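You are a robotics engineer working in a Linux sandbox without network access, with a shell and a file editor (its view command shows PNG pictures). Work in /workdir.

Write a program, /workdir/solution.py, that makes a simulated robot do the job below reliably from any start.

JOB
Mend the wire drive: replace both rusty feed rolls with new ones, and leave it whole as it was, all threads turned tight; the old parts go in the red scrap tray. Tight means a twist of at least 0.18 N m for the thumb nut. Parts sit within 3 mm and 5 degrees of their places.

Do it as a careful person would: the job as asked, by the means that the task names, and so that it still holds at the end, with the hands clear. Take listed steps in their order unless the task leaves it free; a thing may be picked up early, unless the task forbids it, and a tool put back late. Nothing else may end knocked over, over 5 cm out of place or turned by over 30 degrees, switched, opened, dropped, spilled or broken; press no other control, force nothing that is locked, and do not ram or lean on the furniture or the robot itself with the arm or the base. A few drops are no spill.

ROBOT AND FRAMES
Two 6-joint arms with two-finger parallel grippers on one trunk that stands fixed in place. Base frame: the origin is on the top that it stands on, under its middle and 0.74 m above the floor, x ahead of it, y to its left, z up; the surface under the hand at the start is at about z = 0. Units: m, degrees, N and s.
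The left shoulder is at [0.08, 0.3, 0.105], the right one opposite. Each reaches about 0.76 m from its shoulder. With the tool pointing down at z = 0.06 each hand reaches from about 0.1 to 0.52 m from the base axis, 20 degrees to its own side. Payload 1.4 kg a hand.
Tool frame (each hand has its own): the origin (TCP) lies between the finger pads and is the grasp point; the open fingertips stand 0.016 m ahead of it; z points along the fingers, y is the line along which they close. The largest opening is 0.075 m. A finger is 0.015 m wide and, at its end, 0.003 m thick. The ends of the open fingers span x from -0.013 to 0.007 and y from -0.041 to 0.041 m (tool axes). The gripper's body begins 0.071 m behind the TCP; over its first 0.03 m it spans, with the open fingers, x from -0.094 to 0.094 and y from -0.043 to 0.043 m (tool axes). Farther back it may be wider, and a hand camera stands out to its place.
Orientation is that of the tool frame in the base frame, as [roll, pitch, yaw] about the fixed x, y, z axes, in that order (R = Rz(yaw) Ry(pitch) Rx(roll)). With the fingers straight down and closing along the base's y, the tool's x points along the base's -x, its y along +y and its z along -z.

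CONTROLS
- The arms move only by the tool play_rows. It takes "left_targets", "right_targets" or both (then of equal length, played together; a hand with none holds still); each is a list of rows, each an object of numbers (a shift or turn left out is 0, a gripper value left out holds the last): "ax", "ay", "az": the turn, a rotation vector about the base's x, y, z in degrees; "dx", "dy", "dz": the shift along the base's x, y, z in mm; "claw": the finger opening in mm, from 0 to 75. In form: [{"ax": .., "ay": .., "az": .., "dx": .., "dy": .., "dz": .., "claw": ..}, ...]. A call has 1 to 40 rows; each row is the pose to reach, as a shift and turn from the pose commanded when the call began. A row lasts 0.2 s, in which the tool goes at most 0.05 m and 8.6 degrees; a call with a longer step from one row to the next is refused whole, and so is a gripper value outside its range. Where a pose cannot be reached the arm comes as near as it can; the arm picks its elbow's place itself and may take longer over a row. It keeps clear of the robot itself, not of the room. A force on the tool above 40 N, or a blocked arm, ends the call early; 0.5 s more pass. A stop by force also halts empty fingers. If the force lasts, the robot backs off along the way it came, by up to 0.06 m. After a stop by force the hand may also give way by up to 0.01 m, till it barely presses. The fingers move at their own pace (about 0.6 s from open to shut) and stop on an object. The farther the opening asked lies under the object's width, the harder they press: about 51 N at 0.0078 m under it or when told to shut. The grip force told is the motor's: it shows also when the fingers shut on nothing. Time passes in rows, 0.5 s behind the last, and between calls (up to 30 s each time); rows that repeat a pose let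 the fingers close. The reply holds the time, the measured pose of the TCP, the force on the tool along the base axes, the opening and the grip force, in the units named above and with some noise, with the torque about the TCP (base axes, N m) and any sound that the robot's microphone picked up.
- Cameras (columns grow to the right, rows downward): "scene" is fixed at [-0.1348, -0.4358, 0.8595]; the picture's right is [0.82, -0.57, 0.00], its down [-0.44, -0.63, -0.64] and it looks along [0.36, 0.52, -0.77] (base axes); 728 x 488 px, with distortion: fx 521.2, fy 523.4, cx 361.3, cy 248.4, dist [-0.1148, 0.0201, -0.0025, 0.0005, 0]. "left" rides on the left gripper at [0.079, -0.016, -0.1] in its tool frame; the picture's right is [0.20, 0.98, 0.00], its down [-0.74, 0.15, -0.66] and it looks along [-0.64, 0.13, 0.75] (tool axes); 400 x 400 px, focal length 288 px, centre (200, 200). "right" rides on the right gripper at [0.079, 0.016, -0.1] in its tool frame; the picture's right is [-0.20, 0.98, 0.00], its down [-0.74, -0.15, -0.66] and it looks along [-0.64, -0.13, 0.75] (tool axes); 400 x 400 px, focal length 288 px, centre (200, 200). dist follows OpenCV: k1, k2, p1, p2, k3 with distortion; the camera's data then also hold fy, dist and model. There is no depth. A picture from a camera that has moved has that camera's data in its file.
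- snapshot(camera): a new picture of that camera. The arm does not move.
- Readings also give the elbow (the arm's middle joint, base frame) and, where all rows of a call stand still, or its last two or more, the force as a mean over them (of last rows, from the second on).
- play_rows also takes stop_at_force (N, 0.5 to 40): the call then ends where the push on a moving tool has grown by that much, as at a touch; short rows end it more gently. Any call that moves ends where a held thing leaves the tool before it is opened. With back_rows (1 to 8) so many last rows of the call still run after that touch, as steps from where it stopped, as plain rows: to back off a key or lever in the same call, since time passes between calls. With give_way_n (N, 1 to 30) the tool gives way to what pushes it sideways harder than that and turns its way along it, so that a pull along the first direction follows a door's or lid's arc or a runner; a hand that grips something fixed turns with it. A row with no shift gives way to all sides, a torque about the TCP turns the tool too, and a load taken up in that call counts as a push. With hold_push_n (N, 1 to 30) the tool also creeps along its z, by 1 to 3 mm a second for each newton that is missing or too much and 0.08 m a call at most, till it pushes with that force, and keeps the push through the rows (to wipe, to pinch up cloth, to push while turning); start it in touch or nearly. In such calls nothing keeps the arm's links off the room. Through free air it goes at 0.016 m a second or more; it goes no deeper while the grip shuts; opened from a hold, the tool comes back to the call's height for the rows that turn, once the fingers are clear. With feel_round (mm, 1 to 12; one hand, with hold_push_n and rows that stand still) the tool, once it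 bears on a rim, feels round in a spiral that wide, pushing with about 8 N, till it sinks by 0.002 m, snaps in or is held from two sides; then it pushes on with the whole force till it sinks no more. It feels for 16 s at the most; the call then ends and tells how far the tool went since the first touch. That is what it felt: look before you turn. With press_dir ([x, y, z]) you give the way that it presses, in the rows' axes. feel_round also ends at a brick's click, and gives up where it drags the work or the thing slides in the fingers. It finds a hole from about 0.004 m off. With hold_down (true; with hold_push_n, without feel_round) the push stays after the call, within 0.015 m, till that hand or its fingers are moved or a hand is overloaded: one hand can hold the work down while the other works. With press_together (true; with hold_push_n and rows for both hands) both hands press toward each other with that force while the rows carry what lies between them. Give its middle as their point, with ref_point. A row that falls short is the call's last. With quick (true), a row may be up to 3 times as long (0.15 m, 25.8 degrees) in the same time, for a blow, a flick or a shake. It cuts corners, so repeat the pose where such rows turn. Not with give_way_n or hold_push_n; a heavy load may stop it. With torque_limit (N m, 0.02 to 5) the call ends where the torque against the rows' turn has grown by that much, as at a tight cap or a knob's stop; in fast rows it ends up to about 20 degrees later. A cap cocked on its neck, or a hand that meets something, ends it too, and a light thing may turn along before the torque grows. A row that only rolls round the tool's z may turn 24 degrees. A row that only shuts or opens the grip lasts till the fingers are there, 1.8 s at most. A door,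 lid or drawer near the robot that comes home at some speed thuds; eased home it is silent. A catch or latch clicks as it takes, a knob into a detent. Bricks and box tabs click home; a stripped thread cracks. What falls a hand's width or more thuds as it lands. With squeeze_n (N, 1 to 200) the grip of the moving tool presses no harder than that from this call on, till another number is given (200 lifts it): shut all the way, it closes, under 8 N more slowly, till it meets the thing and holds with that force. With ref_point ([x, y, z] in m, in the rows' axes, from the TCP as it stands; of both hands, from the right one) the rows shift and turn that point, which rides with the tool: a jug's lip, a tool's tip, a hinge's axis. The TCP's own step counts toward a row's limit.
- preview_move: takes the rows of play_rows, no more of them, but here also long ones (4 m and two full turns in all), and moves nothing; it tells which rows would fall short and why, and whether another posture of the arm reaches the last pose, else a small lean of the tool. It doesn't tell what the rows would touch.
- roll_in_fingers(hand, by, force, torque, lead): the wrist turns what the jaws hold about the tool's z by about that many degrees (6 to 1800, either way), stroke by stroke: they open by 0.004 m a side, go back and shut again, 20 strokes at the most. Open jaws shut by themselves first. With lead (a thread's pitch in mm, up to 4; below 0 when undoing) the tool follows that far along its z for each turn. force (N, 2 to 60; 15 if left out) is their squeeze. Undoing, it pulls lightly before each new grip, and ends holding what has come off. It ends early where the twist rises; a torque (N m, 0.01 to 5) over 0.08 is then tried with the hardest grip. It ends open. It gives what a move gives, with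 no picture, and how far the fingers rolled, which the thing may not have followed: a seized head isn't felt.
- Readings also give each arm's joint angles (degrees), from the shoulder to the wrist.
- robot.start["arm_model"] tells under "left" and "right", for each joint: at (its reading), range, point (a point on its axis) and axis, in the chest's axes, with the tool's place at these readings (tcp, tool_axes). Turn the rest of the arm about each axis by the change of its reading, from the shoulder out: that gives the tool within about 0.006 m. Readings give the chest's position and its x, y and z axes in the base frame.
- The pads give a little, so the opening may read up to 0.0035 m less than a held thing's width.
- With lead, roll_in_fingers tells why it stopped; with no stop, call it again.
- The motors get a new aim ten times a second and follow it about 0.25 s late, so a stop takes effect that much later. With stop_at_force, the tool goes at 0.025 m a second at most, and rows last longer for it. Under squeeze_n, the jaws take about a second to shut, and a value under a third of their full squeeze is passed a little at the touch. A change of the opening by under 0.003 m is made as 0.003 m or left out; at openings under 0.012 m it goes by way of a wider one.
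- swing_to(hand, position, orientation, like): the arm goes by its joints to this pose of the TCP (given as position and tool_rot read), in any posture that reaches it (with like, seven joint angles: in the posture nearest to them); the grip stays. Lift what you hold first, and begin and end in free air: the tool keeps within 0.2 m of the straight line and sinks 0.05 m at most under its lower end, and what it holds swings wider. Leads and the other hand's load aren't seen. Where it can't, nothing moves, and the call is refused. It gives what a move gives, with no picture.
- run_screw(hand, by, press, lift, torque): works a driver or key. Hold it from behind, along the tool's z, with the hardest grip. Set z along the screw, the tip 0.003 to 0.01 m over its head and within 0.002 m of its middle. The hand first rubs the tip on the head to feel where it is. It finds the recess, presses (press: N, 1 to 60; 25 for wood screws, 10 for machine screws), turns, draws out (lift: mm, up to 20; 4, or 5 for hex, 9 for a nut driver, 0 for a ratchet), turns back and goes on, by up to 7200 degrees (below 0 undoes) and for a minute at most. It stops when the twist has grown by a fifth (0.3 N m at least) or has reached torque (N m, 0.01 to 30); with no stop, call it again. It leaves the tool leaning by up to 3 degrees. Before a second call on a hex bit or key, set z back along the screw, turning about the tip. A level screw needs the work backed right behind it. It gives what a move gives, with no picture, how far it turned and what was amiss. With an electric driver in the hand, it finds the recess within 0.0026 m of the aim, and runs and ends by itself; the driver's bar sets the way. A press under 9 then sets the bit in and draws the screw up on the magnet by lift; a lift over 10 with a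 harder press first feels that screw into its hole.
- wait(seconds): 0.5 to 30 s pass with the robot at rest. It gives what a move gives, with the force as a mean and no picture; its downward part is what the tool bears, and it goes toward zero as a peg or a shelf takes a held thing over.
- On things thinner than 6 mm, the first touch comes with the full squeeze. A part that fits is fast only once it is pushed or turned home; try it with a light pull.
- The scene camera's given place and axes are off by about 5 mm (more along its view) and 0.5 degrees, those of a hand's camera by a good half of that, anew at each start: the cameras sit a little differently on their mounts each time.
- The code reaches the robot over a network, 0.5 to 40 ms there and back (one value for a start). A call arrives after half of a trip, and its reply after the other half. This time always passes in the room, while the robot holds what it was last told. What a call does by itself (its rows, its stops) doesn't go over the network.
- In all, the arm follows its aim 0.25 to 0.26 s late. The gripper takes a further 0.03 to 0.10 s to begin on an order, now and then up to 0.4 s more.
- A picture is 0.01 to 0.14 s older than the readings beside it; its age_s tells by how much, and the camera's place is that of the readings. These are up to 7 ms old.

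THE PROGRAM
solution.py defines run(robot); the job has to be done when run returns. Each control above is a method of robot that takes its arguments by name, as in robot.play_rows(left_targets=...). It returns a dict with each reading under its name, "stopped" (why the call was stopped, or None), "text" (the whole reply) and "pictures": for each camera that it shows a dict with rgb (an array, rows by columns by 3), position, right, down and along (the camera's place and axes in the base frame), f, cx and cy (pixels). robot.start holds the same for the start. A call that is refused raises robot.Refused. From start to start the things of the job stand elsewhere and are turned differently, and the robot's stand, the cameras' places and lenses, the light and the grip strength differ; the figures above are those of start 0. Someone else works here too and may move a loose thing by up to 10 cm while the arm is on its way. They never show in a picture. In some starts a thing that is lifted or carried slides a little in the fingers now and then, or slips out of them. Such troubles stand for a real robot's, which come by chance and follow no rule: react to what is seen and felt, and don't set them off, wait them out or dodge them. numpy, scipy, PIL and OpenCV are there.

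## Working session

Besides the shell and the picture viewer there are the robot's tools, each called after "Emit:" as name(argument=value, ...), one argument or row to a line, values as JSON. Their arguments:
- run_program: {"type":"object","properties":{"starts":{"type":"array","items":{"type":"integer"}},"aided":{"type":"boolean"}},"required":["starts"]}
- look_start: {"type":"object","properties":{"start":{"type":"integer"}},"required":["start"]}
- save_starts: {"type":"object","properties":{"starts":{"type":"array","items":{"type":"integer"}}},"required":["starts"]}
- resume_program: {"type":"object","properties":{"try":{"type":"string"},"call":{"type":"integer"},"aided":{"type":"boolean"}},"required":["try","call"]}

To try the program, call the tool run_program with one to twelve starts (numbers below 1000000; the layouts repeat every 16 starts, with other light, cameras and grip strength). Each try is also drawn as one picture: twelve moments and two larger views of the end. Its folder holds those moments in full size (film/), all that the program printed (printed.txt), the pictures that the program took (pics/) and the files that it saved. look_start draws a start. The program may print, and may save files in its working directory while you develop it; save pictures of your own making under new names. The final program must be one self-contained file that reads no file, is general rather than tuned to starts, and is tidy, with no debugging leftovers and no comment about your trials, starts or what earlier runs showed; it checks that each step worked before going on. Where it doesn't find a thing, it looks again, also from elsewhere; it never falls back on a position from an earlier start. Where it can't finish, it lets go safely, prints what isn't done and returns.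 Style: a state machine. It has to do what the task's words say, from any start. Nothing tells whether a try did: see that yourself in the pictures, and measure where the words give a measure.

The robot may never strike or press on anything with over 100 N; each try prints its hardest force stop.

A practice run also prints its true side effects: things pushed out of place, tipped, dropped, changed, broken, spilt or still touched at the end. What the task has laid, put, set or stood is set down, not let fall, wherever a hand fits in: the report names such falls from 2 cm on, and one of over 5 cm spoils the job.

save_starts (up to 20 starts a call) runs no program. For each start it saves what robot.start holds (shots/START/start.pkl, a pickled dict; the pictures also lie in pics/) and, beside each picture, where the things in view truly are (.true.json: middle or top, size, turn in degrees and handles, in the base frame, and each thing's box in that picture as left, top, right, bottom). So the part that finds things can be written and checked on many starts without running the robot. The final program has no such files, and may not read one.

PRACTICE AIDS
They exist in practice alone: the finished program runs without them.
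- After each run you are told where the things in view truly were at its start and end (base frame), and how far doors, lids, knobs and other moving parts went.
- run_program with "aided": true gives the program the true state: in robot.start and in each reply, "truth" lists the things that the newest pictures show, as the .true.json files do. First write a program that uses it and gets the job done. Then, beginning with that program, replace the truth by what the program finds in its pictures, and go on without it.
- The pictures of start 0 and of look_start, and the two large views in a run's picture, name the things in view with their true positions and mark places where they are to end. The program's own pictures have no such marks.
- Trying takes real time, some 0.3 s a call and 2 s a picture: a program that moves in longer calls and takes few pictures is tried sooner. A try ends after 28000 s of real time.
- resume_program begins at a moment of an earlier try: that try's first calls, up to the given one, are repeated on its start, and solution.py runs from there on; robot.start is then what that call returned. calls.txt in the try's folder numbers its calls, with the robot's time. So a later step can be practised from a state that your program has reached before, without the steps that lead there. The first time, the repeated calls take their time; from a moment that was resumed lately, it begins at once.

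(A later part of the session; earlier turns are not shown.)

View /workdir/runs/033_start187/film.png

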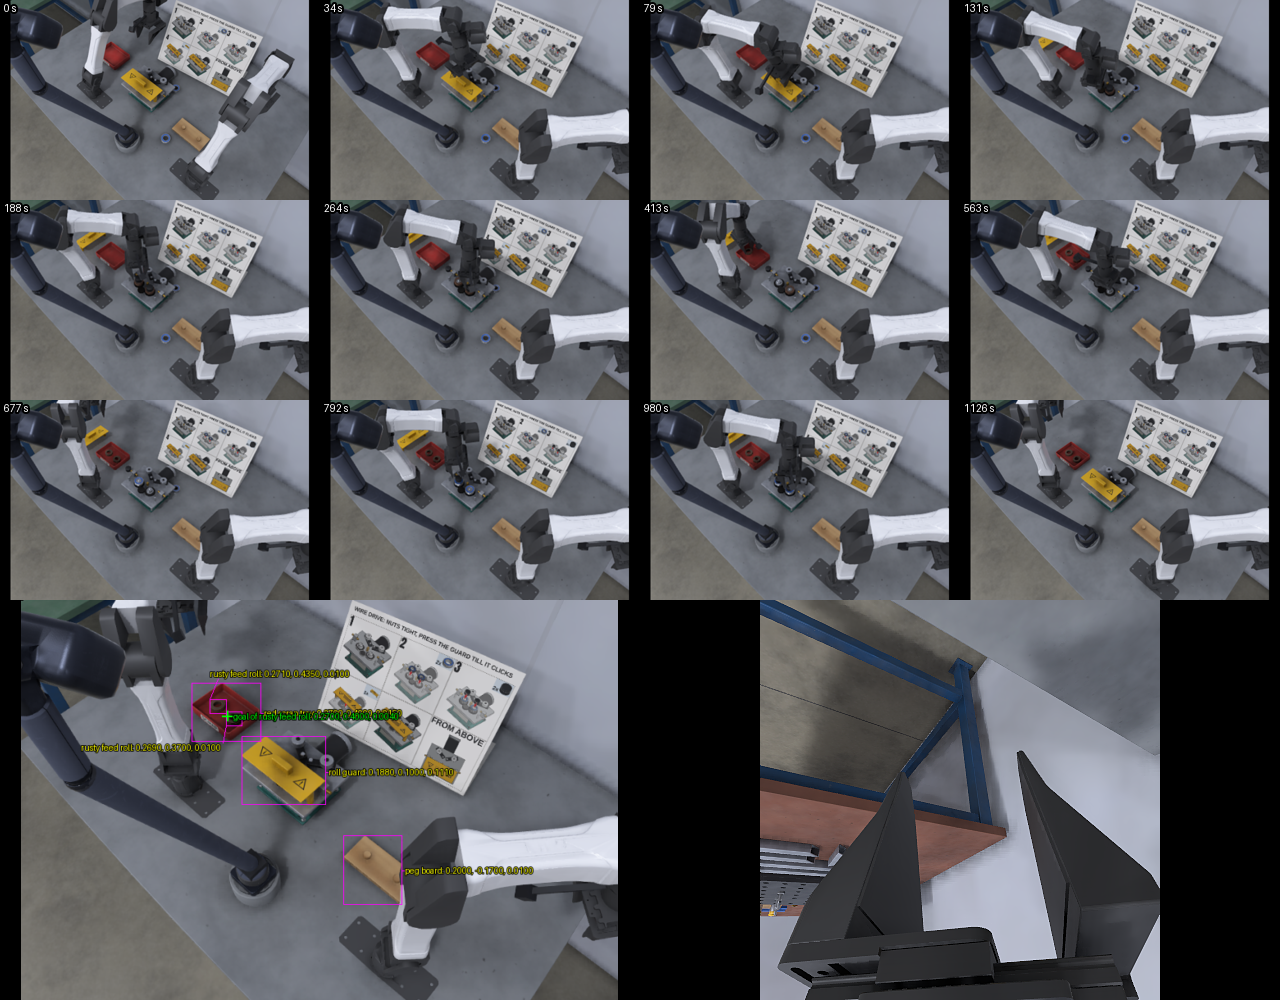

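```bash
cd /workdir && cp solution.py dev/solution_clean_033.py && cp -r src src_v4 && cat src/58_fit.py && cat dev/ev.sh dev/ctx.sh && ls runs/033_start187 && tail -5 runs/033_start187/printed.txt
```

```text
# ---------------------------------------------------------------------------
# Work on the drive
# ---------------------------------------------------------------------------

PITCH = 1.25 * MM
THREAD = 6 * MM
# The hardest push on the guard (N), and how far beyond it the soft arm may be sent for that.
HARDEST, FARTHEST = 34.0, 0.1
CLICKS = {"snap", "click"}
# The twist of a nut (N m, beyond the wrist's friction): the one aimed at, and the least that will do.
FIRM, TIGHT = 0.36, 0.27


class Fitter(Hands):
    """Puts parts on their seats and turns the nuts."""

    def seating(self, kind, seat):
        """The cost of each way to grip a part that is to go on that seat."""
        T = self.cell.drive @ kind.seats[seat]
        but = [thing for thing in self.cell.all(kind) if thing.seat == seat]
        if kind is NUT:
            turner = self.stroke(seat)[0]
            return lambda arm, lean: 0.0 if arm is turner and not lean else np.inf
        return lambda arm, lean: self.placing(arm, kind, grasp(kind, 0, lean), T, but)[0]

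    def line_up(self, arm, seat, yaws=None):
        """Brings the held part just over its pin.  Gives where(), the tool's pose with the part seated."""
        cell, kind = self.cell, arm.held.kind
        Z = self.placing(arm, kind, arm.grip, cell.drive @ kind.seats[seat], yaws=yaws)[1]

        def where():
            return cell.drive @ kind.seats[seat] @ Z @ arm.grip

        self.travel(arm, shifted(where(), (kind.entry + 0.025) * UP))
        cell.look(arm)
        if not (arm.sees_drive and arm.held.in_view):
            raise Trouble("the %s can't be made out beside its seat" % kind.name)
        self.hover(arm, where, (kind.entry + 4 * MM) * UP, 0.8 * MM)
        return where

    def rub(self, arm, radius, spin):
        """Moves the tool round a small level circle, and turns it to and fro by spin."""
        start = arm.goal
        axis = apply(start, PINCH)
        arm.follow([shifted(turned_about(start, axis, turn_z(spin * np.sin(np.radians(a)))), turn_z(1.25 * a) @ [radius, 0, 0])
                    for a in range(30, 361, 30)] + [start])

    def slide_on(self, arm, where):
        """Lowers the held part down its pin, rubbing it round where it catches.  True if it gets to its seat."""
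        kind = arm.held.kind
        near = 4 * MM if kind is GUARD else 1.2 * MM
        self.lower(arm, 0.04, 5 * MM, 2 * MM)
        for radius in np.array([2, 3, 3, 4, 5]) * MM:
            note("left", (arm.pose[:3, 3] - where()[:3, 3]) / MM)  # DBG
            off = arm.pose[:3, 3] - where()[:3, 3]
            if off[2] < near:
                break
            begun = off[2] < kind.entry - 4 * MM
            arm.shift((arm.lag[2] - (11 if begun else 6) * MM) * UP - (0 if begun else 0.6) * flat(off))
            self.rub(arm, radius, 1.5 if kind is GUARD else 8)
            if arm.lag[2] < (9 if begun else 4.5) * MM:
                arm.relax()
                self.lower(arm, 0.04, 5 * MM, 2 * MM)
            self.cell.look(arm)
        return arm.pose[2, 3] - where()[2, 3] < near

    def put_on(self, arm, seat):
        """Puts the held roll or guard on its seat."""
        thing = arm.held
        for _ in range(3):
            where = self.line_up(arm, seat)
            arm.heard.clear()
            if self.slide_on(arm, where):
                self.let_go(arm, seat)
                thing.fast = thing.kind is not GUARD or bool(arm.heard & CLICKS)
                self.cell.look(arm)
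                return
            arm.relax()
            arm.rise(where()[2, 3] + thing.kind.entry + 0.012 - arm.pose[2, 3])
        raise Trouble("the %s does not go down on its seat" % thing.kind.name)

    def press_home(self, guard, off_centre):
        """Presses on the guard's handle with the shut fingertips, ever harder.  True once the latch is heard."""
        cell = self.cell
        spot = np.array([0, off_centre, GUARD.height])
        options = [(arm, touch(spot, yaw, lean))
                   for arm in cell.arms for yaw in range(-60, 61, 20) for lean in (0, 10, 20, 30)]
        costs = [cell.rate(arm, [cell.pose_of(guard) @ T], 0.0, [guard])[0] + angle_between(T[:3, 2], -UP) / 30
                 + 0.5 * (arm is not self.working) for arm, T in options]
        arm, T = options[int(np.argmin(costs))]
        note("press with", arm.side, min(costs), angle_between(T[:3, 2], -UP), heading(-T[:3, 0]))  # DBG

        def where():
            return cell.pose_of(guard) @ T

        self.travel(arm, shifted(where(), 0.025 * UP), OPEN)
        cell.look(arm)
        arm.stay(claw=0, squeeze_n=SQUEEZE)
        self.hover(arm, where, 8 * MM * UP, 1.5 * MM)
        arm.heard.clear()
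        while (not arm.heard & CLICKS and arm.force[2] < HARDEST and arm.lag[2] < FARTHEST
               and arm.pose[2, 3] > where()[2, 3] - 0.012):
            arm.shift(-3.5 * MM * UP)
            note("press", (arm.pose[:3, 3] - where()[:3, 3]) / MM, "lag", arm.lag / MM, arm.reply[arm.side + "_contact_force"], arm.torque)  # DBG
        note("snapped", arm.heard, arm.lag / MM)  # DBG
        arm.relax()
        arm.rise(0.025)
        return bool(arm.heard & CLICKS)

    # Nuts

    def stroke(self, seat):
        """The arm that turns the nut on that seat, and its yaws at the clockwise and the other end."""
        point = apply(self.cell.drive @ NUT.seats[seat] @ grasp(NUT, 0, 0), PINCH) + THREAD * UP
        yaws, options = np.arange(-100, 101, 5), []
        for arm in self.cell.arms:
            miss = arm.solve([arm.upright(point, yaw) for yaw in yaws], arm.chain.home)[1]
            for first, last in itertools.combinations(range(len(yaws)), 2):
                cost = miss[first:last + 1].max() / 0.003 + 100 / (yaws[last] - yaws[first]) + gap(arm.foot, point)
                options.append((cost, arm, yaws[first], yaws[last]))
        return min(options, key=lambda option: option[0])[1:]

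    def on_seat(self, arm, seat, yaw):
        """An arm's yaw at a nut's seat, as a turn in the frame of that seat."""
        T = self.cell.drive @ NUT.seats[seat]
        return heading(T[:3, 3] - arm.foot) + yaw - heading(T[:3, 0])

    def turn_back(self, arm, yaw):
        """Opens the fingers and turns the wrist back, centring it on the stud as the last stroke felt it."""
        arm.shift(0.4 * flat(arm.lag), claw=NUT.opening)
        arm.twist(yaw)
        arm.steady(1 * MM, 1 * MM, 3)

    def unscrew(self, nut):
        """Undoes the nut stroke by stroke, till it follows a light pull.  It ends in the hand."""
        arm, low, high = self.stroke(nut.seat)
        note("stroke", arm.side, low, high)  # DBG
        self.reach_for(nut, arm, grasp(NUT, self.on_seat(arm, nut.seat, low), 0))
        nut.fast = False
        for _ in range(8 * 360 // (high - low)):
            self.close_on(arm, nut)
            arm.twist(high, PITCH)
            nut.rise = min(THREAD, nut.rise + PITCH * (high - low) / 360)
            if self.comes_off(arm):
                self.lift(arm, nut, 0.02, grasp(NUT, 0, 0))
                return arm
            self.turn_back(arm, low)
        raise Trouble("a thumb nut does not come off")

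    def screw_on(self, arm, seat):
        """Starts the held nut on its thread; a light pull tells whether it has caught."""
        nut = arm.held
        _, low, high = self.stroke(seat)
        for _ in range(3):
            self.line_up(arm, seat, [self.on_seat(arm, seat, high)])
            self.lower(arm, 0.012, 4 * MM, 2 * MM)
            arm.twist(low, PITCH, torque_limit=0.25)
            arm.relax()
            if not self.comes_off(arm):
                self.let_go(arm, seat)
                nut.rise = THREAD - PITCH * (high - low) / 360
                return
            arm.shift(0.015 * UP)
        raise Trouble("a thumb nut does not catch its thread")

    def twist_on(self, arm, low, friction):
        """Turns the gripped nut on in small steps.  Gives the greatest twist felt at two steps running."""
        twists, borne = [0.0], 0.0
        nut_truth(arm)  # DBG
        while len(twists) < 24 and borne < FIRM and arm.yaw_of(arm.goal) > low + 3:
            arm.twist(arm.yaw_of(arm.goal) - 3, PITCH, 3)
            twists.append(arm.torque[2] - friction)
            borne = max(borne, min(twists[-2:]))
        note("twists", (np.array(twists) * 100).astype(int), "friction %.2f" % friction)  # DBG
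        nut_truth(arm)  # DBG
        return borne

    def tighten(self, nut):
        """Runs the nut down stroke by stroke, and turns it on till the wrist feels a firm twist."""
        arm, low, high = self.stroke(nut.seat)
        self.reach_for(nut, arm, grasp(NUT, self.on_seat(arm, nut.seat, high), 0))
        arm.twist(high - 6, step=3)
        frictions = [arm.torque[2]]
        for _ in range(9 * 360 // (high - low)):
            self.close_on(arm, nut)
            first = arm.yaw_of(arm.pose)
            arm.twist(low, PITCH * (nut.rise > 0), torque_limit=0.25)
            nut.rise -= PITCH * (first - arm.yaw_of(arm.pose)) / 360
            note("down stroke rise %.1f" % (nut.rise / MM), "lag", arm.lag / MM, arm.torque, arm.width)  # DBG
            if not arm.reply["stopped"]:
                frictions.append(arm.torque[2])
            elif self.twist_on(arm, low, np.median(frictions)) > TIGHT:
                arm.relax()
                self.open_up(arm, NUT)
                if nut.rise > THREAD / 2:
                    self.unscrew(nut)
                    raise Trouble("a thumb nut jammed on its thread")
                nut.rise, nut.fast = 0.0, True
                return
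            self.turn_back(arm, high)
        raise Trouble("a thumb nut does not come tight")


#!/bin/bash
# ev.sh RUN from to : main events
grep -h "STATE\|TROUBLE\|INJECT\|recognise [a-z ]* 1\.[1-9]\|recognise [a-z ]* 2\|grip for\|park" /workdir/runs/$1/notes.txt | grep -v "STATE RECOVER" | sed 's/STATE //g; s/ cpu=[0-9]*//g; s/  */ /g; s/\([0-9]\.[0-9]\)[0-9]\{4,\}/\1/g; s/thumb //; s/rel lean /r/; s/world lean /w/; s/heading /h/; s/ | [^|]* at / at /; s/'"'"'//g' | cut -c1-135 | awk -v a=${2:-0} -v b=${3:-99999} '{k=substr($1,2)+0} k>=a && k<=b'
#!/bin/bash
# ctx.sh RUN from to [m] : notes (and moves) between two call numbers
d=/workdir/runs/$1; (awk -v a=$2 -v b=$3 '{k=substr($1,2)+0} k>=a && k<=b' $d/notes.txt | grep -v "${5:-zzzz}"; [ "$4" = m ] && awk -v a=$2 -v b=$3 '{k=substr($1,2)+0} k>=a && k<=b' $d/moves.txt | sed 's/ rows to / /; s/ M \[.*//') | sort -s -t'#' -k2,2n | sed 's/  */ /g; s/\[ /[/g' | cut -c1-170
calls.txt
film
film.png
pics
printed.txt
solution.py
ROLL_ON: stopped in row 4 (left hand): the held thing left the tool; the commanded pose is now the measured one
done: rusty rolls in the tray, 2 of 2
done: new rolls on their shafts, 2 of 2
done: thumb nuts tight, 2 of 2
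done: guard clicked home, 1 of 1
```

```bash
cd /workdir && dev/ev.sh 032_start168 | tail -40; echo; dev/ev.sh 032_start171 | tail -40
```

```text
#0 FIND_DRIVE t=0
#20 FIND_PARTS t=54
#42 GUARD_OFF t=130
#42 grip for guard 2.0 (left, r20, w20, h-1, 0.05)
#55 park guard [260. 520. 0.] 81.6 tilt 0
#68 NUT_OFF t=167
#150 park nut [400. 420. 0.] 54.2 tilt 0
#163 NUT_OFF t=308
#238 park nut [ 240. -500. 0.] -50.5 tilt 0
#252 SCRAP_ROLL t=447
#252 grip for rusty roll 3.3 (left, r10, w10, h-81, 0.04)
#265 INJECT rusty roll travel [285. 154.7 165.1]
#267 TROUBLE SCRAP_ROLL injected slip
#272 FIND_PARTS t=476
#282 recognise rusty roll 1.58 0.90 t15 h-148 at [283.5 154.3 5.2] tilt 15 err [ 2.5 -2.7 -0.8] t0
#282 SCRAP_ROLL t=496
#282 grip for rusty roll 5.1 (left, r40, w26, h-128, 0.04)
#301 INJECT rusty roll travel [258.2 253.9 129. ]
#303 TROUBLE SCRAP_ROLL injected slip
#308 FIND_PARTS t=535
#462 grip for guard 0.2 (left, r0, w0, h83, 0.05)
#478 park guard [160. 500. 0.] -8.9 tilt 0
#479 INJECT guard travel [254.7 520.9 86.9]
#481 TROUBLE FIND_PARTS injected slip
#486 FIND_PARTS t=1039
#496 recognise guard 1.77 0.95 t56 h80 at [327.2 543.6 24.3] tilt 56 err [ 3.2 -1.4 -0.7] t58
#496 FIND_PARTS t=1059
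#500 SCRAP_ROLL t=1072
#500 grip for rusty roll 6.6 (left, r15, w15, h42, 0.04)
#501 TROUBLE SCRAP_ROLL the left hand fell short on its way
#504 TROUBLE RECOVER the left hand fell short on its way
#507 TROUBLE RECOVER the left hand fell short on its way
#510 TROUBLE RECOVER the left hand fell short on its way
#513 TROUBLE RECOVER the left hand fell short on its way
#516 TROUBLE RECOVER the left hand fell short on its way
#519 TROUBLE RECOVER the left hand fell short on its way
#522 TROUBLE RECOVER the left hand fell short on its way
#525 TROUBLE RECOVER the left hand fell short on its way
#525 GIVE_UP t=1095
#529 REPORT t=1102

#775 TROUBLE SCRAP_ROLL the left hand fell short on its way
#779 FIND_PARTS t=1158
#789 recognise rusty roll 1.48 0.86 t3 h-43 at [439. 541.3 3. ] tilt 3 err [-2. 0.3 -3. ] t0
#789 SCRAP_ROLL t=1175
#789 grip for rusty roll inf None
#789 grip for rusty roll 2.7 (left, r10, w7, h-223, 0.04)
#804 park rusty roll [400. 540. 0.] 130.9 tilt 0
#818 grip for rusty roll inf None
#818 grip for rusty roll 2.8 (left, r0, w0, h31, 0.04)
#837 park rusty roll [440. 540. 0.] 32.9 tilt 0
#847 grip for rusty roll inf None
#847 grip for rusty roll 3.1 (left, r0, w0, h3, 0.04)
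#864 park rusty roll [400. 540. 0.] 35.9 tilt 0
#877 grip for rusty roll inf None
#877 grip for rusty roll 2.8 (left, r0, w0, h56, 0.04)
#889 park rusty roll [440. 540. 0.] -2.0 tilt 0
#902 grip for rusty roll inf None
#902 grip for rusty roll 3.1 (left, r0, w1, h8, 0.04)
#905 TROUBLE SCRAP_ROLL the left arm cant follow that way
#909 FIND_PARTS t=1300
#919 recognise rusty roll 1.49 0.88 t0 h-127 at [440.9 541.1 3.4] tilt 0 err [-2.1 0.1 -2.6] t0
#919 SCRAP_ROLL t=1317
#919 grip for rusty roll inf None
#919 grip for rusty roll 3.4 (left, r0, w0, h-214, 0.04)
#931 park rusty roll [400. 540. 0.] 35.9 tilt 0
#945 grip for rusty roll inf None
#945 grip for rusty roll 2.7 (left, r0, w0, h56, 0.04)
#961 park rusty roll [440. 540. 0.] -2.0 tilt 0
#971 grip for rusty roll inf None
#971 grip for rusty roll 3.1 (left, r0, w0, h-2, 0.04)
#982 park rusty roll [400. 540. 0.] 35.9 tilt 0
#996 grip for rusty roll inf None
#996 grip for rusty roll 2.8 (left, r0, w0, h56, 0.04)
#1008 park rusty roll [440. 540. 0.] 32.9 tilt 0
#1021 grip for rusty roll inf None
#1021 grip for rusty roll 3.1 (left, r0, w0, h33, 0.04)
#1034 park rusty roll [400. 540. 0.] 35.9 tilt 0
#1048 TROUBLE SCRAP_ROLL the rusty roll cant be taken as it is needed
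#1048 GIVE_UP t=1453
#1053 REPORT t=1460
```

```bash
cd /workdir && dev/ctx.sh 032_start168 496 510 m; grep -n "^ *50[0-9]\b" runs/032_start168/calls.txt | cut -c1-300 | head; cat dev/dbg.py; cat dev/off.py
```

```text
#496 locate thumb nut 0.85 19 at [401. 419.1 0.9] tilt 0 err [3. -3.9 -8.1] t0
#496 recognise guard 1.77 0.95 t56 h80 at [327.2 543.6 24.3] tilt 56 err [3.2 -1.4 -0.7] t58
#496 STATE FIND_PARTS t=1059 cpu=145
#497 l 24 [-47.4 -45.5 111.8 -9.1 -35.2 122. ] | p [248.2 489.3 213.2] j [-46. -3.6 87. 79.9 88.5 -0.4] w 75.0 F [0.1, -1.9, -1.5]
#498 search rusty roll [256.8 255.3 6. ] 3 340
#499 l 11 [19.7 -223.1 -122.1 -22.1 26.9 -4.1 75. ] | p [266.3 266.8 94.5] j [-5.3 6.8 109.7 78.3 80.5 34.7] w 75.0 F [1.9, 1.3, 1.5]
#500 locate scrap tray 0.81 121 at [269.9 297.8 13.3] tilt 0 err [-0.1 -2.2 -1.7] t0
#500 locate rusty roll 0.54 32 at [143.2 283.5 4.7] tilt 0 err [-0.8 0.5 -1.3] t0
#500 STATE SCRAP_ROLL t=1072 cpu=146
#500 grip for rusty roll 6.694364731959766 ('left', 'rel lean 15', 'world lean 15', 'heading 42', 0.04)
#501 TXT ["left hand out of reach, approached as far as the arm can: row 10 (row 10: the arm would meet the robot's body; short by 0.014 m and 1.0 degrees)"]
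#501 TROUBLE SCRAP_ROLL the left hand fell short on its way
#501 STATE RECOVER t=1076 cpu=147
#501 l 11 [-121.7 14.7 -31.1 -0.5 0.4 1.8 75. ] | p [159.3 281.2 77.7] j [-14.3 -14.5 133.9 77.1 81.9 26.4] w 75.0 F [-0.4, 1.6, -3.6]
#502 l 1 [0. -0. -0. 0. -0. 0.] | p [159.3 281.3 77.7] j [-14.4 -14.5 133.9 77.1 81.8 26.4] w 75.0 F [0.7, -0.6, 0.2]
#503 l 1 [0. 0. 0. -0. 0. 0. 75.] | p [159.3 281.3 77.7] j [-14.4 -14.5 133.9 77.1 81.8 26.4] w 75.0 F [0.9, 0.3, 0.5]
#504 TXT ["left hand out of reach, approached as far as the arm can: row 2 (row 2: the arm would meet the robot's body; short by 0.01 m and 0.0 degrees)"]
#504 TROUBLE RECOVER the left hand fell short on its way
#504 STATE RECOVER t=1079 cpu=147
#504 l 5 [0.3 -0. 39.2 0.3 -2.3 0.1] | p [159.3 281.3 77.7] j [-14.4 -14.5 133.9 77.1 81.8 26.4] w 75.0 F [1.1, 0.0, -0.2]
#505 l 1 [0. -0. 0. -0. 0. -0.] | p [159.2 281.3 77.7] j [-14.4 -14.5 133.9 77.1 81.8 26.4] w 75.0 F [1.7, 0.1, -0.1]
#506 l 1 [0. 0. 0. 0. 0. 0. 75.] | p [159.2 281.3 77.7] j [-14.4 -14.5 133.9 77.1 81.8 26.4] w 75.0 F [1.4, 1.1, 0.5]
#507 TXT ["left hand out of reach, approached as far as the arm can: row 2 (row 2: the arm would meet the robot's body; short by 0.008 m and 0.0 degrees)"]
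#507 TROUBLE RECOVER the left hand fell short on its way
#507 STATE RECOVER t=1081 cpu=147
#507 l 6 [0.3 -0. 39.2 0.3 -2.3 0.1] | p [159.2 281.3 77.7] j [-14.4 -14.5 133.9 77.2 81.8 26.4] w 75.0 F [0.9, -0.3, 0.5]
#508 l 1 [0. -0. -0. 0. 0. 0.] | p [159.2 281.3 77.7] j [-14.4 -14.5 134. 77.2 81.8 26.4] w 75.0 F [0.8, 0.3, 0.5]
#509 l 1 [0. 0. 0. 0. 0. -0. 75.] | p [159.2 281.2 77.7] j [-14.4 -14.5 134. 77.2 81.8 26.4] w 75.0 F [0.7, 0.5, 0.0]
#510 TXT ["left hand out of reach, approached as far as the arm can: row 2 (row 2: the arm would meet the robot's body; short by 0.007 m and 0.0 degrees)"]
#510 TROUBLE RECOVER the left hand fell short on its way
#510 STATE RECOVER t=1084 cpu=147
#510 l 6 [0.3 -0. 39.2 0.3 -2.3 0.1] | p [159.2 281.2 77.7] j [-14.4 -14.5 134. 77.2 81.8 26.4] w 75.0 F [1.2, 0.0, 0.1]
500:500 1072.5 s snapshot
501:501 1076.3 s play_rows
502:502 1077.1 s play_rows
503:503 1077.8 s play_rows
504:504 1078.7 s play_rows
505:505 1079.5 s play_rows
506:506 1080.2 s play_rows
507:507 1081.1 s play_rows
508:508 1081.8 s play_rows
509:509 1082.5 s play_rows
import pickle, os, time, glob, traceback
np.set_printoptions(precision=1,suppress=True,linewidth=200)
ROWS={}; KEPT=[]; SPY=[None]
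def mmdeg(v): return np.array(v)*np.r_[[1e3]*3,[57.296]*3]
def note(*a):
    s='#%d '%SPY[0].n+' '.join(str(x) for x in a)
    with open('notes.txt','a') as f: f.write(s+'\n')
def keep(arm,picture,tag,solids,fit):
    KEPT.append(dict(n=SPY[0].n,side=arm.side,tag=tag,T=fit.T,info=fit.info,joints=arm.joints,ag=fit.agreement,count=fit.count,camera=arm.camera,mount=arm.mount,width=arm.width,held=arm.held and arm.held.kind.name,args=[[plain(s) for s in FITS[0][0]],FITS[0][1],FITS[0][2],[plain(s) for s in FITS[0][3]],FITS[0][4]]))
FITS=[]
def plain(s): return (s.is_box,s.frame,s.size,s.material,s.weight)
NAMES={'guard':'roll guard','rusty roll':'rusty feed roll','new roll':'new feed roll','thumb nut':'thumb nut','scrap tray':'red scrap tray','peg board':'peg board'}
def against_truth(cell,kind,T):
    c=apply(T,[0,0,kind.hull[:,2].max()/2]); s='at %s tilt %.0f'%(c*1e3,angle_between(T[:3,2],UP))
    ts=[t for t in SPY[0].truth if t['name']==NAMES[kind.name] and 'centre' in t]
    if ts:
        t=min(ts,key=lambda t:gap(t['centre'],c)); s+=' err %s t%d'%((c-t['centre'])*1e3,t['tilt'])
    return s
def nut_truth(arm):
    if SPY[0].truth:
        arm.picture(); note('nut truth',[(t['centre'][2],t['yaw']) for t in SPY[0].truth if t['name']=='thumb nut' and gap(t['centre'],arm.pose[:3,3])<0.03],'yaw %.0f'%arm.yaw_of(arm.pose))
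class Spy:
    def __init__(s,robot):
        s.r=robot; s.start=robot.start; s.Refused=robot.Refused; s.last=robot.start; s.n=0; s.truth=robot.start.get('truth',[]); SPY[0]=s
    def __getstate__(s): return {'n':s.n}
    def _c(s,name,**k):
        r=getattr(s.r,name)(**k); s.n+=1
        if name!='snapshot':
            s.last=r
            for side in ('left','right'):
                if side+'_targets' in k:
                    rows=k[side+'_targets']
                    with open('moves.txt','a') as f: f.write('#%d %s %d rows to %s | p %s j %s w %.1f F %s M %s\n'%(s.n,side[0],len(rows),np.array(list(rows[-1].values())),np.array(r[side+'_position'])*1e3,np.delete(r[side+'_joint angles'],2),r[side+'_width']*1e3,r[side+'_contact_force'],r[side+'_torque']))
                    ROWS[s.n]=rows
            ex=[l for l in r['text'].split('\n') if l and not l.startswith(('left_','right_','chest','t:','truth')) and 'joints allow' not in l]
            ex=[e for e in ex if not e.startswith('stops so far')]
            if ex: note('TXT',[e[:200] for e in ex])
        if 'truth' in r: s.truth=r['truth']
        return r
    def play_rows(s,**k): return s._c('play_rows',**k)
    def snapshot(s,**k): return s._c('snapshot',**k)
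    def wait(s,**k): return s._c('wait',**k)
KINDS={k.name:k for k in (GUARD,OLD_ROLL,NEW_ROLL,NUT,TRAY,BOARD)}
class Pk(pickle.Pickler):
    def persistent_id(s,o):
        if isinstance(o,Kind): return ('kind',o.name)
        if isinstance(o,Spy): return ('spy',)
        if isinstance(o,State): return ('state',o.name)
        if isinstance(o,type) and globals().get(o.__name__) is o: return ('class',o.__name__)
class Upk(pickle.Unpickler):
    def persistent_load(s,p): return {'kind':lambda:KINDS[p[1]],'spy':lambda:SPY[0],'state':lambda:State[p[1]],'class':lambda:globals()[p[1]]}[p[0]]()
def checkpoint(job):
    note('STATE',job.state.name,'t=%.0f'%SPY[0].last['t'],'cpu=%.0f'%time.process_time())
    for a in job.cell.arms: a.reply={k:v for k,v in a.reply.items() if k!='pictures'}
    with open('ck_%d.pkl'%SPY[0].n,'wb') as f: Pk(f).dump((SPY[0].last['t'],SPY[0].n,job))
def restore(robot):
    best=None
    for f in glob.glob('/workdir/runs/*/ck_*.pkl'):
        try: t,n,job=Upk(open(f,'rb')).load()
        except Exception as e: continue
        a=job.hands.working or job.cell.arms[0]
        d=np.abs(np.array(a.reply[a.side+'_position'])-robot.start[a.side+'_position']).max()+abs(t-robot.start['t'])*1e-4
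        if best is None or d<best[0]: best=(d,f,n,job)
    print('restored',best[:3]); robot.n=best[2]
    return best[3]
def run(robot):
    robot=Spy(robot)
    try:
        job=restore(robot) if robot.start['t']>0.5 else Job(robot)
        (globals().get('experiment') or Job.run)(job)
    except Exception: print(traceback.format_exc()[-1500:])
    finally: pickle.dump(KEPT,open('kept.pkl','wb')); pickle.dump(ROWS,open('rows.pkl','wb'))
import pickle,sys,glob,time,os
for f in sorted(glob.glob('/workdir/src/[0-9]*.py'))+['/workdir/dev/dbg.py']: exec(compile(open(f).read(),f,'exec'))
class Fake:
    n=0; truth=[]
SPY[0]=Fake()
def note(*a): print(*a)
def ck(path): return Upk(open('/workdir/runs/'+path,'rb')).load()[2]
```

```bash
cd /workdir && dev/ev.sh 032_start171 | head -60; grep -h "fell short\|blocked" runs/03[0-2]_*/notes.txt runs/02[89]_*/notes.txt | wc -l; grep -c "fell short\|blocked" runs/03[0-2]_*/notes.txt runs/02[89]_*/notes.txt | grep -v ":0"
```

```text
#0 INJECT budget 3
#0 PREPARE t=0
#0 FIND_DRIVE t=0
#20 FIND_PARTS t=64
#61 GUARD_OFF t=215
#61 grip for guard 1.1 (left, r20, w20, h-0, 0.05)
#74 park guard [260. 560. 0.] 88.7 tilt 0
#75 INJECT guard travel [254. 127.8 176.8]
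#77 TROUBLE GUARD_OFF injected slip
#82 FIND_PARTS t=244
#93 recognise guard 1.81 0.97 t36 h91 at [275.8 178.2 76.7] tilt 36 err [ 0.8 -0.8 0.7] t35
#93 CLEAR_DRIVE t=286
#93 grip for guard 5.5 (left, r0, w36, h-21, 0.05)
#109 park guard [260. 560. 0.] 88.7 tilt 0
#110 INJECT guard travel [335.7 425. 119.5]
#112 TROUBLE CLEAR_DRIVE injected slip
#117 FIND_PARTS t=330
#127 recognise guard 1.81 0.97 t2 h-73 at [318.2 428.5 31.5] tilt 2 err [-1.8 -0.5 -1.5] t0
#127 FIND_PARTS t=350
#133 NUT_OFF t=365
#218 park nut [140. 560. 0.] 74.6 tilt 0
#230 NUT_OFF t=507
#307 park nut [220. 560. 0.] 59.7 tilt 0
#320 SCRAP_ROLL t=647
#320 grip for rusty roll inf None
#320 grip for rusty roll 0.8 (left, r0, w0, h-80, 0.04)
#332 park rusty roll [400. 540. 0.] 35.9 tilt 0
#345 grip for rusty roll inf None
#345 grip for rusty roll 2.8 (left, r0, w0, h56, 0.04)
#359 park rusty roll [440. 540. 0.] -2.0 tilt 0
#373 grip for rusty roll inf None
#373 grip for rusty roll 3.1 (left, r0, w1, h8, 0.04)
#380 TROUBLE SCRAP_ROLL the left hand fell short on its way
#384 FIND_PARTS t=722
#394 recognise rusty roll 1.50 0.89 t1 h-137 at [437.1 542.2 2.8] tilt 1 err [-1.9 1.2 -3.2] t0
#394 SCRAP_ROLL t=740
#394 grip for rusty roll inf None
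#394 grip for rusty roll 3.5 (left, r0, w1, h-216, 0.04)
#411 park rusty roll [400. 540. 0.] 35.9 tilt 0
#424 grip for rusty roll inf None
#424 grip for rusty roll 2.5 (left, r0, w0, h56, 0.04)
#436 park rusty roll [440. 540. 0.] 32.9 tilt 0
#449 grip for rusty roll inf None
#449 grip for rusty roll 3.1 (left, r0, w0, h3, 0.04)
#456 TROUBLE SCRAP_ROLL the left hand fell short on its way
#460 FIND_PARTS t=812
#470 recognise rusty roll 1.47 0.88 t1 h-72 at [438.8 541. 3.2] tilt 1 err [-2.2 1. -2.8] t0
#470 SCRAP_ROLL t=829
#470 grip for rusty roll inf None
#470 grip for rusty roll 3.3 (left, r10, w9, h-225, 0.04)
#486 park rusty roll [400. 540. 0.] 130.9 tilt 0
#487 INJECT rusty roll travel [434.1 538.2 51.3]
#489 TROUBLE SCRAP_ROLL injected slip
#494 FIND_PARTS t=857
#504 recognise rusty roll 1.44 0.84 t1 h-93 at [436.1 540.4 3.1] tilt 1 err [-1.9 0.4 -2.9] t0
#504 SCRAP_ROLL t=876
#504 grip for rusty roll inf None
#504 grip for rusty roll 3.1 (left, r0, w1, h27, 0.04)
#519 park rusty roll [400. 540. 0.] 35.9 tilt 0
#532 grip for rusty roll inf None
19
runs/030_start130/notes.txt:1
runs/032_start164/notes.txt:5
runs/032_start168/notes.txt:9
runs/032_start171/notes.txt:3
runs/028_start114/notes.txt:1
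```

```bash
cd /workdir && dev/ev.sh 032_start165 | head -30; dev/ev.sh 032_start167 | tail -32 | head -16; cat src/15_parts.py; cat src/30_hand.py
```

```text
#0 INJECT budget 3
#0 PREPARE t=0
#0 FIND_DRIVE t=0
#20 FIND_PARTS t=52
#24 FIND_PARTS t=62
#81 GUARD_OFF t=267
#81 grip for guard 1.1 (right, r20, w20, h0, 0.05)
#93 park guard [ 240. -540. 0.] -89.1 tilt 0
#94 INJECT guard travel [ 366.8 -315.9 173.1]
#96 TROUBLE GUARD_OFF injected slip
#101 FIND_PARTS t=299
#111 recognise guard 1.74 0.96 t55 h-34 at [ 431.3 -315. 36.8] tilt 55 err [4.3 2. 0.8] t56
#111 CLEAR_DRIVE t=327
#111 grip for guard inf None
#111 grip for new roll 9.3 (right, r30, w19, h-28, 0.04)
#113 TROUBLE CLEAR_DRIVE the new roll cant be made out
#117 FIND_PARTS t=345
#127 recognise new roll 1.79 0.94 t22 h8 at [ 461. -362.2 7.9] tilt 22 err [ 4. 0.8 -6.1] t26
#127 CLEAR_DRIVE t=360
#127 grip for guard inf None
#127 grip for new roll 12.2 (right, r20, w13, h-27, 0.04)
#129 TROUBLE CLEAR_DRIVE the new roll cant be made out
#133 FIND_PARTS t=373
#143 recognise new roll 1.77 0.93 t25 h11 at [ 460.9 -362.5 8.5] tilt 25 err [ 3.9 0.5 -5.5] t26
#143 CLEAR_DRIVE t=388
#143 grip for guard inf None
#143 grip for new roll 16.0 (right, r20, w13, h-19, 0.04)
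#155 park new roll [ 300. -520. 0.] -43.5 tilt 0
#168 CLEAR_DRIVE t=423
#168 grip for guard inf None
#328 FIND_PARTS t=580
#339 recognise new roll 1.74 0.89 t11 h-116 at [264.1 17. 6.6] tilt 11 err [ 0.1 -1. -3.4] t12
#339 ROLL_ON t=618
#339 grip for new roll inf None
#339 grip for new roll inf None
#339 TROUBLE ROLL_ON no hand can get at the new roll
#343 ROLL_ON t=625
#343 grip for new roll inf None
#343 grip for new roll inf None
#343 TROUBLE ROLL_ON no hand can get at the new roll
#347 ROLL_ON t=631
#347 grip for new roll inf None
#347 grip for new roll inf None
#347 TROUBLE ROLL_ON no hand can get at the new roll
#351 ROLL_ON t=636
#351 grip for new roll inf None
# ---------------------------------------------------------------------------
# The parts (mm).  The drive's frame lies on the bench under the middle of the
# guard, with x toward the motor.  A loose part's frame lies in its underside.
# ---------------------------------------------------------------------------

SHAFT_X, SHAFT_Y = 16.0, 33.0
GUARD_SEAT, ROLL_SEAT, NUT_SEAT = 78.0, 90.0, 102.0
HUB_TOP, STUD_TOP, PIN_TOP, PIN_Y = 100.0, 109.0, 102.0, 78.0
SLEEVE = 15.0
SLACK = 14 * MM


def drive_body():
    solids = [box(37.4, 0, 149.3, 189.7, 68.8, 76.2, STEEL, 0.5),
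              box(36.1, 0, 9.3, 7.4, 78, 97, YELLOW),
              disc(-3.2, 0, 16.2, 78, 86.1, BLACK, 0.5),
              box(34.7, 0, 114.6, 149.4, 0, 0.1, GREEN, 0.3),
              box(32, 0, 104.6, 104.6, 0, 68.8, GREEN, 0),
              rod((125, 0, 35), ALONG_X, 28, 110, BLACK, 0)]
    for s in (1, -1):
        x, y = SHAFT_X, s * SHAFT_Y
        solids += [disc(0, s * 78.4, 3.9, 78, 101, STEEL, 0.3),
                   box(36.2, s * 83.2, 17.1, 17.5, 78, 102.4, STEEL, 0.3),
                   rod((36.2, s * 83.3, 93.6), ALONG_Y, 3.6, 40.6, YELLOW),
                   disc(x, y, 22.9, 78, 89, BLACK, 0.5),
                   disc(x, y, 15, 89, 89.6, STEEL),
                   disc(x, y, 10.8, 89.6, 99.6, STEEL, 0.5),
                   disc(x, y, 3.2, 99.6, 108, STEEL, 0.3),
                   box(84.2, s * 32.9, 62.5, 16, 79.7, 88, BLACK, yaw=s * 60),
                   disc(72.2, s * 12.1, 4.8, 88, 92.7, STEEL),
                   disc(90.2, s * 43.3, 14.9, 88.6, 101.8, STEEL),
                   disc(90.2, s * 43.3, 4.8, 101.8, 102.7, BLACK)]
    return solids


def guard_body():
    solids = [box(0, 0, 72.2, 176.5, 46.2, 46.5, YELLOW), box(0, 0, 14.5, 49, 46.5, 64.7, YELLOW, 0.3)]
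    return solids + [disc(0, s * PIN_Y, SLEEVE / 2, 0, 46.2, YELLOW) for s in (1, -1)]


def tray_body():
    walls = [box(s * 53.5, 0, 3, 150, 0, 30, RED) for s in (1, -1)]
    return walls + [box(0, s * 73.5, 110, 3, 0, 30, RED) for s in (1, -1)] + [box(0, 0, 104, 144, 0, 4, RED, 0.01)]


def on_shafts(height):
    return [pose(np.array([SHAFT_X, s * SHAFT_Y, height]) * MM) for s in (1, -1)]


class Kind:
    """A kind of thing: its solids, its seats on the drive, and how it is gripped.

    top is the height of its coloured face, entry the height over its seat at
    which it meets its pin, tips_at that of the fingertips over its underside.
    patch bounds its area in a picture, in squares of its radius; plain is the
    least share of its edges that a picture must show.
    """

    def __init__(self, name, solids, colour, top, seats=(), entry=0.0, width=0.0, tips_at=0.0,
                 yaws=range(0, 360, 10), leans=(-25, -15, 0, 10, 20, 30, 40), patch=(0.25, 6), plain=0.55):
        self.name, self.solids, self.colour, self.seats = name, solids, colour, seats
        self.top, self.entry, self.width, self.tips_at = top * MM, entry * MM, width * MM, tips_at * MM
        self.yaws, self.leans, self.patch, self.plain = yaws, leans, patch, plain
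        self.opening = self.width + SLACK
        self.hull = np.vstack([s.outline(np.zeros(3), 0.012)[0] for s in solids if s.material != BLUE])
        self.height = self.hull[:, 2].max()
        self.middle = self.height / 2 * UP
        self.radius = np.linalg.norm(self.hull[:, :2], axis=1).max()
        top = self.hull[self.hull[:, 2] > self.top - 0.5 * MM]
        self.outline = np.vstack([top[::2] * [1, 1, 0], top[::4] * [0.5, 0.5, 0], np.zeros(3)])


DRIVE = drive_body()
GUARD = Kind("guard", guard_body(), YELLOW, 46.5, [pose(GUARD_SEAT * MM * UP)], PIN_TOP - GUARD_SEAT,
             width=50, tips_at=50, yaws=(0,), leans=(20, 30), patch=(0.15, 3))
OLD_ROLL = Kind("rusty roll", [disc(0, 0, 20, 0, 12, RUST, bore=11.2)], RUST, 12,
                on_shafts(ROLL_SEAT), HUB_TOP - ROLL_SEAT, width=40, tips_at=2.5, plain=0.43)
NEW_ROLL = Kind("new roll", [disc(0, 0, 20, 0, 12, STEEL, 0.5, bore=11.2), disc(0, 0, 18, -0.05, 12.05, BLUE, bore=13)],
                BLUE, 12, on_shafts(ROLL_SEAT), HUB_TOP - ROLL_SEAT, width=40, tips_at=2.5)
NUT = Kind("thumb nut", [disc(0, 0, 14.4, 0, 14.4, BLACK)], BLACK, 14.4,
           on_shafts(NUT_SEAT), STUD_TOP - NUT_SEAT, width=29, tips_at=3.5, patch=(1.5, 9))
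TRAY = Kind("scrap tray", tray_body(), RED, 18)
BOARD = Kind("peg board", [box(0, 0, 70, 150, 0, 12, WOOD)] + [disc(0, s * 37, 8, 12, 20, WOOD, 0.01) for s in (1, -1)],
             WOOD, 12)
PARTS = (GUARD, NUT, OLD_ROLL, NEW_ROLL)
MAST = [disc(0, 0, 48, 0, 100, BLACK), box(-90, 0, 200, 60, 0, 600, BLACK)]
BENCH = box(300, 0, 2000, 2000, -200, 0, GREY)
# The middle of the part of the bench that both hands reach.
AHEAD = np.array([0.2, 0.0, 0.0])


def on_bench(point):
    """Whether a point lies on the part of the bench where the hands can work."""
    return -0.02 < point[0] < 0.58 and abs(point[1]) < 0.65


# ---------------------------------------------------------------------------
# The gripper, as its own camera sees it
# ---------------------------------------------------------------------------

# Outline of a finger in the tool frame (mm; y from the finger's inner face outward).
FINGER = np.array([[-46.94, 2.01, -32.0], [-17.94, 0.19, 1.15], [-4.6, 0.0, 14.95],
                   [6.06, 1.78, 19.64], [6.01, 7.71, -12.46], [6.48, 17.9, -38.0]])
FINGER_SAMPLES = (20, 5, 2, 9, 14)
FINGER_SHADOW = np.array([[-60.0, 1.0, -47.0], [-17.9, 0.2, 1.2], [-4.6, 0.0, 15.0], [5.0, 1.8, 17.0],
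                          [6.0, 7.7, -12.5], [7.0, 33.0, -60.0], [-60.0, 33.0, -71.0]])
BODY_EDGE = np.array([[-20.0, 150.0, -51.0], [-20.0, -150.0, -51.0]])


def nominal_mount(side):
    """The hand camera's pose in the tool frame, as drawn."""
    s = 1 if side == "left" else -1
    axes = [[s * 0.203, -0.7385, -0.643], [0.9792, s * 0.153, s * 0.1333], [0.0, -0.6567, 0.7542]]
    return pose([0.0787, -s * 0.0164, -0.1003], Rotation.from_matrix(axes).as_matrix())


def finger_points(outline, sign, opening):
    return outline * [1, sign, 1] * MM + [0, sign * opening / 2, 0]


def measure_mount(picture, side, opening):
    """The camera's true pose in the tool frame, from the outlines of the open fingers."""
    points, tangents = [], []
    for sign in (1, -1):
        corners = finger_points(FINGER, sign, opening)
        for a, b, n in zip(corners, corners[1:], FINGER_SAMPLES):
            points.append(a + np.outer((np.arange(n) + 0.8) / (n + 0.6), b - a))
            tangents.append(np.tile(unit(b - a) * sign, (n, 1)))
    points, tangents = np.vstack(points), np.vstack(tangents)
    guess, cov = inv(nominal_mount(side)), spread(2.5, 0.4, nominal_mount(side))
    fit = Fit(guess)
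    for reach, sigmas in ((24, (12, 10, 8, 6, 5, 4)), (10, (4, 3, 3, 2)), (6, (1.5, 1, 1))):
        seen = apply(fit.T, points)
        along = picture.project(seen + 1e-4 * tangents @ fit.T[:3, :3].T) - picture.project(seen)
        edges = Edges(picture, seen, unit(along)[:, ::-1] * [1, -1], np.tile([0.5, 0, 0], (len(seen), 1)),
                      np.ones(len(seen)), reach)
        fit = settle(picture, edges, fit.T, guess, cov, sigmas)
    return inv(fit.T), fit.agreement


def mask_gripper(picture, mount, opening):
    """Takes the pixels that show the gripper itself out of the picture."""
    covered = np.zeros(picture.free.shape, np.uint8)

    def pixels(points):
        return picture.project(apply(inv(mount), points))

    shapes = [pixels(finger_points(FINGER_SHADOW, sign, opening)) for sign in (1, -1)]
    edge = pixels(BODY_EDGE * MM)
    shapes.append(np.vstack([edge, edge[::-1] + [0, 400]]))
    for shape in shapes:
        cv2.fillPoly(covered, [np.round(shape).astype(np.int32)], 1)
    picture.free = cv2.dilate(covered, np.ones((7, 7), np.uint8)) == 0
    picture.balance()


# The finger's sections (mm): z, least x, thickness.
FINGER_SECTIONS = ((16, -4, 3), (8, -12, 4), (0, -19, 5), (-12, -30, 8), (-25, -41, 13), (-38, -56, 20),
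                   (-46, -68, 31), (-52, -92, 32), (-64, -92, 32))
PINCH = np.array([0.0, 0.0, 10.0]) * MM
TIP_CORNERS = np.array([[5.0, 0.0, 16.0], [-4.0, 0.0, 16.0]]) * MM


def hand_hull(mount, opening):
    """Points all over the hand, in the tool frame."""
    half = opening / MM / 2
    points = [(x, s * y, z) for z, least, thickness in FINGER_SECTIONS for s in (1, -1)
              for x in np.linspace(least, 5.5, 2 + int(-least / 22)) for y in (half, half + thickness)]
    points += [(x, y, z) for x in (-92, -44, 5) for y in (-47, 0, 47) for z in (-56, -75)]
    points += [(-44 + 45 * np.cos(a), 35 * np.sin(a), z) for a in np.arange(8) * np.pi / 4 for z in (-100, -140, -180)]
    camera = mount[:3, 3] / MM + [6, 0, -8]
    points += [camera + [x, y, z] for x in (-17, 17) for y in (-15, 15) for z in (-17, 17)]
    points += [camera * [k, k, 1] for k in (0.2, 0.45, 0.7)]
    return np.array(points, float) * MM


def downward(yaw, lean=0.0):
    """Tool axes with the fingers down, pointing by lean toward the heading yaw, away from the camera."""
    return turn_z(yaw) @ turn([0, -np.radians(lean), 0]) @ np.diag([-1.0, 1.0, -1.0])


def touch(point, yaw, lean):
    """The tool's pose with the lowest corner of its fingertips on a point."""
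    axes = downward(yaw, lean)
    corners = TIP_CORNERS @ axes.T
    return pose(point - (corners[corners[:, 2].argmin()] if lean else corners.mean(0)), axes)


def pinching(point, axes):
    return pose(point - axes @ PINCH, axes)


def grasp(kind, yaw, lean):
    """The tool's pose in the frame of a thing that it grips."""
    axes = downward(yaw, lean)
    return pinching((kind.tips_at - ((TIP_CORNERS - PINCH) @ axes.T)[:, 2].min()) * UP, axes)


def makeshift_grips(kind):
    """Grips for a thing that lies any way up, in groups, each with the turn that they leave to be made.

    Seen from below, the guard is taken by a sleeve; a round thing on edge may be taken by its faces.
    """
    yaws = (0, 180) if kind is GUARD else kind.yaws
    points = [np.array([0, s * PIN_Y, 14]) * MM for s in (1, -1)] if kind is GUARD else [kind.middle]
    for lean in range(-170, 181, 10):
        if abs(lean) < 50:
            yield abs(lean), [grasp(kind, yaw, lean) for yaw in yaws]
        elif kind is not GUARD or abs(lean) > 100:
            yield abs(lean), [pinching(point, downward(yaw, lean)) for yaw in yaws for point in points]
    if kind is not GUARD:
        yield 150, [pinching(kind.middle, turn_z(yaw) @ axes) for yaw in yaws for axes in (ALONG_Y, ALONG_Y.T)]


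def span(kind, grip):
    """The width of a thing between the fingers."""
    if abs(grip[2, 1]) > 0.7:
        return kind.height + 2 * MM
    return SLEEVE * MM if abs(grip[1, 3]) > 0.05 else kind.width
```

```bash
cd /workdir && ls runs/032_start165/film runs/032_start165/pics | head -30; python3 - <<'E'
from PIL import Image
import glob
def pics(run,ns):
    fs=sorted(glob.glob('/workdir/runs/%s/pics/*.png'%run))
    return fs
for r in ('032_start165','032_start167'):
    fs=pics(r,0); print(len(fs),fs[-3:])
E
cat dev/pic.py; dev/ctx.sh 032_start165 101 111 - | grep -v "drive\|locate" | head; dev/ctx.sh 032_start167 328 339 - | grep -v "drive\|locate"
```

```text
runs/032_start165/film:
00_0s.png
01_20s.png
02_48s.png
03_66s.png
04_99s.png
05_129s.png
06_161s.png
07_212s.png
08_267s.png
09_327s.png
10_376s.png
11_446s.png

runs/032_start165/pics:
000_left.json
000_left.png
000_right.json
000_right.png
000_scene.json
000_scene.png
007_scene.json
007_scene.png
009_right.json
009_right.png
012_right.json
012_right.png
014_right.json
014_right.png
017_right.json
68 ['/workdir/runs/032_start165/pics/219_right.png', '/workdir/runs/032_start165/pics/224_right.png', '/workdir/runs/032_start165/pics/228_right.png']
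68 ['/workdir/runs/032_start167/pics/402_right.png', '/workdir/runs/032_start167/pics/407_right.png', '/workdir/runs/032_start167/pics/411_right.png']
"""pic.py RUN cols size n[:tag] ...  -> dev/m.png ; pictures by call number, with the model's outline if a tag is given"""
exec(open('/workdir/dev/lib.py').read())
import json
def files(run):
    d=glob.glob(f'/workdir/runs/{run}*')[0] if not os.path.isdir(f'/workdir/runs/{run}') else f'/workdir/runs/{run}'
    ns=[int(l.split()[0]) for l in open(d+'/calls.txt') if 'snapshot' in l]
    fs=[f for f in sorted(glob.glob(d+'/pics/*.png'),key=lambda f:int(os.path.basename(f).split('_')[0])) if not os.path.basename(f).startswith('000')]
    return d,dict(zip(ns[-len(fs):],fs))
def load(f):
    j=json.load(open(f[:-4]+'.json')); j['rgb']=cv2.imread(f)[...,::-1]
    for k in ('f','cx','cy'):
        if k not in j: print(j.keys())
    return Picture(j)
KIND={k.name:k for k in (GUARD,OLD_ROLL,NEW_ROLL,NUT,TRAY,BOARD)}
if __name__=='__main__':
    d,fs=files(sys.argv[1]); cols,size=int(sys.argv[2]),int(sys.argv[3]); kept=pickle.load(open(d+'/kept.pkl','rb')); ims=[]
    for a in sys.argv[4:]:
        n,_,tag=a.partition(':'); n=min(fs,key=lambda k:abs(k-int(n))); tag,_,zoom=tag.partition(':'); pic=load(fs[n]); s=2 if not zoom else 4
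        im=(255*(bgr(pic,s)/255.)**0.7).astype(np.uint8)
        for k in [k for k in kept if k['n']==n and tag and k['tag'].replace(' ','_').startswith(tag)]:
            mask_gripper(pic,k['mount'],k['width'])
            solids=DRIVE if k['tag']=='drive' else KIND[k['held'] if k['tag']=='grip' else k['tag']].solids
            im=overlay(pic,solids,k['T'],s=s)
        if zoom: im=im[400:1200,400:1200].copy()
        f=size/max(im.shape[:2]); im=cv2.resize(im,None,fx=f,fy=f,interpolation=cv2.INTER_AREA); t=np.zeros((size,size,3),np.uint8); t[:im.shape[0],:im.shape[1]]=im[:size,:size]
        cv2.putText(t,a,(4,16),0,0.55,(0,255,0),2); ims.append(t)
    while len(ims)%cols: ims.append(np.zeros_like(ims[0]))
    cv2.imwrite('/workdir/dev/m.png',np.vstack([np.hstack(ims[i:i+cols]) for i in range(0,len(ims),cols)]))
#101 STATE FIND_PARTS t=299 cpu=45
#103 search guard [367.3 -316.1 23.2] 2 344
#111 recognise guard 1.74 0.96 t55 h-34 at [431.3 -315. 36.8] tilt 55 err [4.3 2. 0.8] t56
#111 STATE CLEAR_DRIVE t=327 cpu=56
#111 grip for guard inf None
#111 grip for new roll 9.324298783428622 ('right', 'rel lean 30', 'world lean 19', 'heading -28', 0.04)
#328 STATE FIND_PARTS t=580 cpu=71
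#330 search new roll [248. -4.9 6. ] 1 333
#339 recognise new roll 1.74 0.89 t11 h-116 | 1.72 0.89 t169 h64 at [264.1 17. 6.6] tilt 11 err [0.1 -1. -3.4] t12
#339 STATE ROLL_ON t=618 cpu=80
#339 grip for new roll inf None
#339 grip for new roll inf None
#339 TROUBLE ROLL_ON no hand can get at the new roll
#339 STATE RECOVER t=618 cpu=82
```

```bash
cd /workdir && python3 dev/pic.py 032_start165 3 400 105 108 111 && cp dev/m.png dev/m1.png && python3 dev/pic.py 032_start167 3 400 333 336 339 && python3 -c "
import cv2,numpy as np
cv2.imwrite('/workdir/dev/m.png',np.vstack([cv2.imread('/workdir/dev/m1.png'),cv2.imread('/workdir/dev/m.png')]))"
```

```text
(no output)
```

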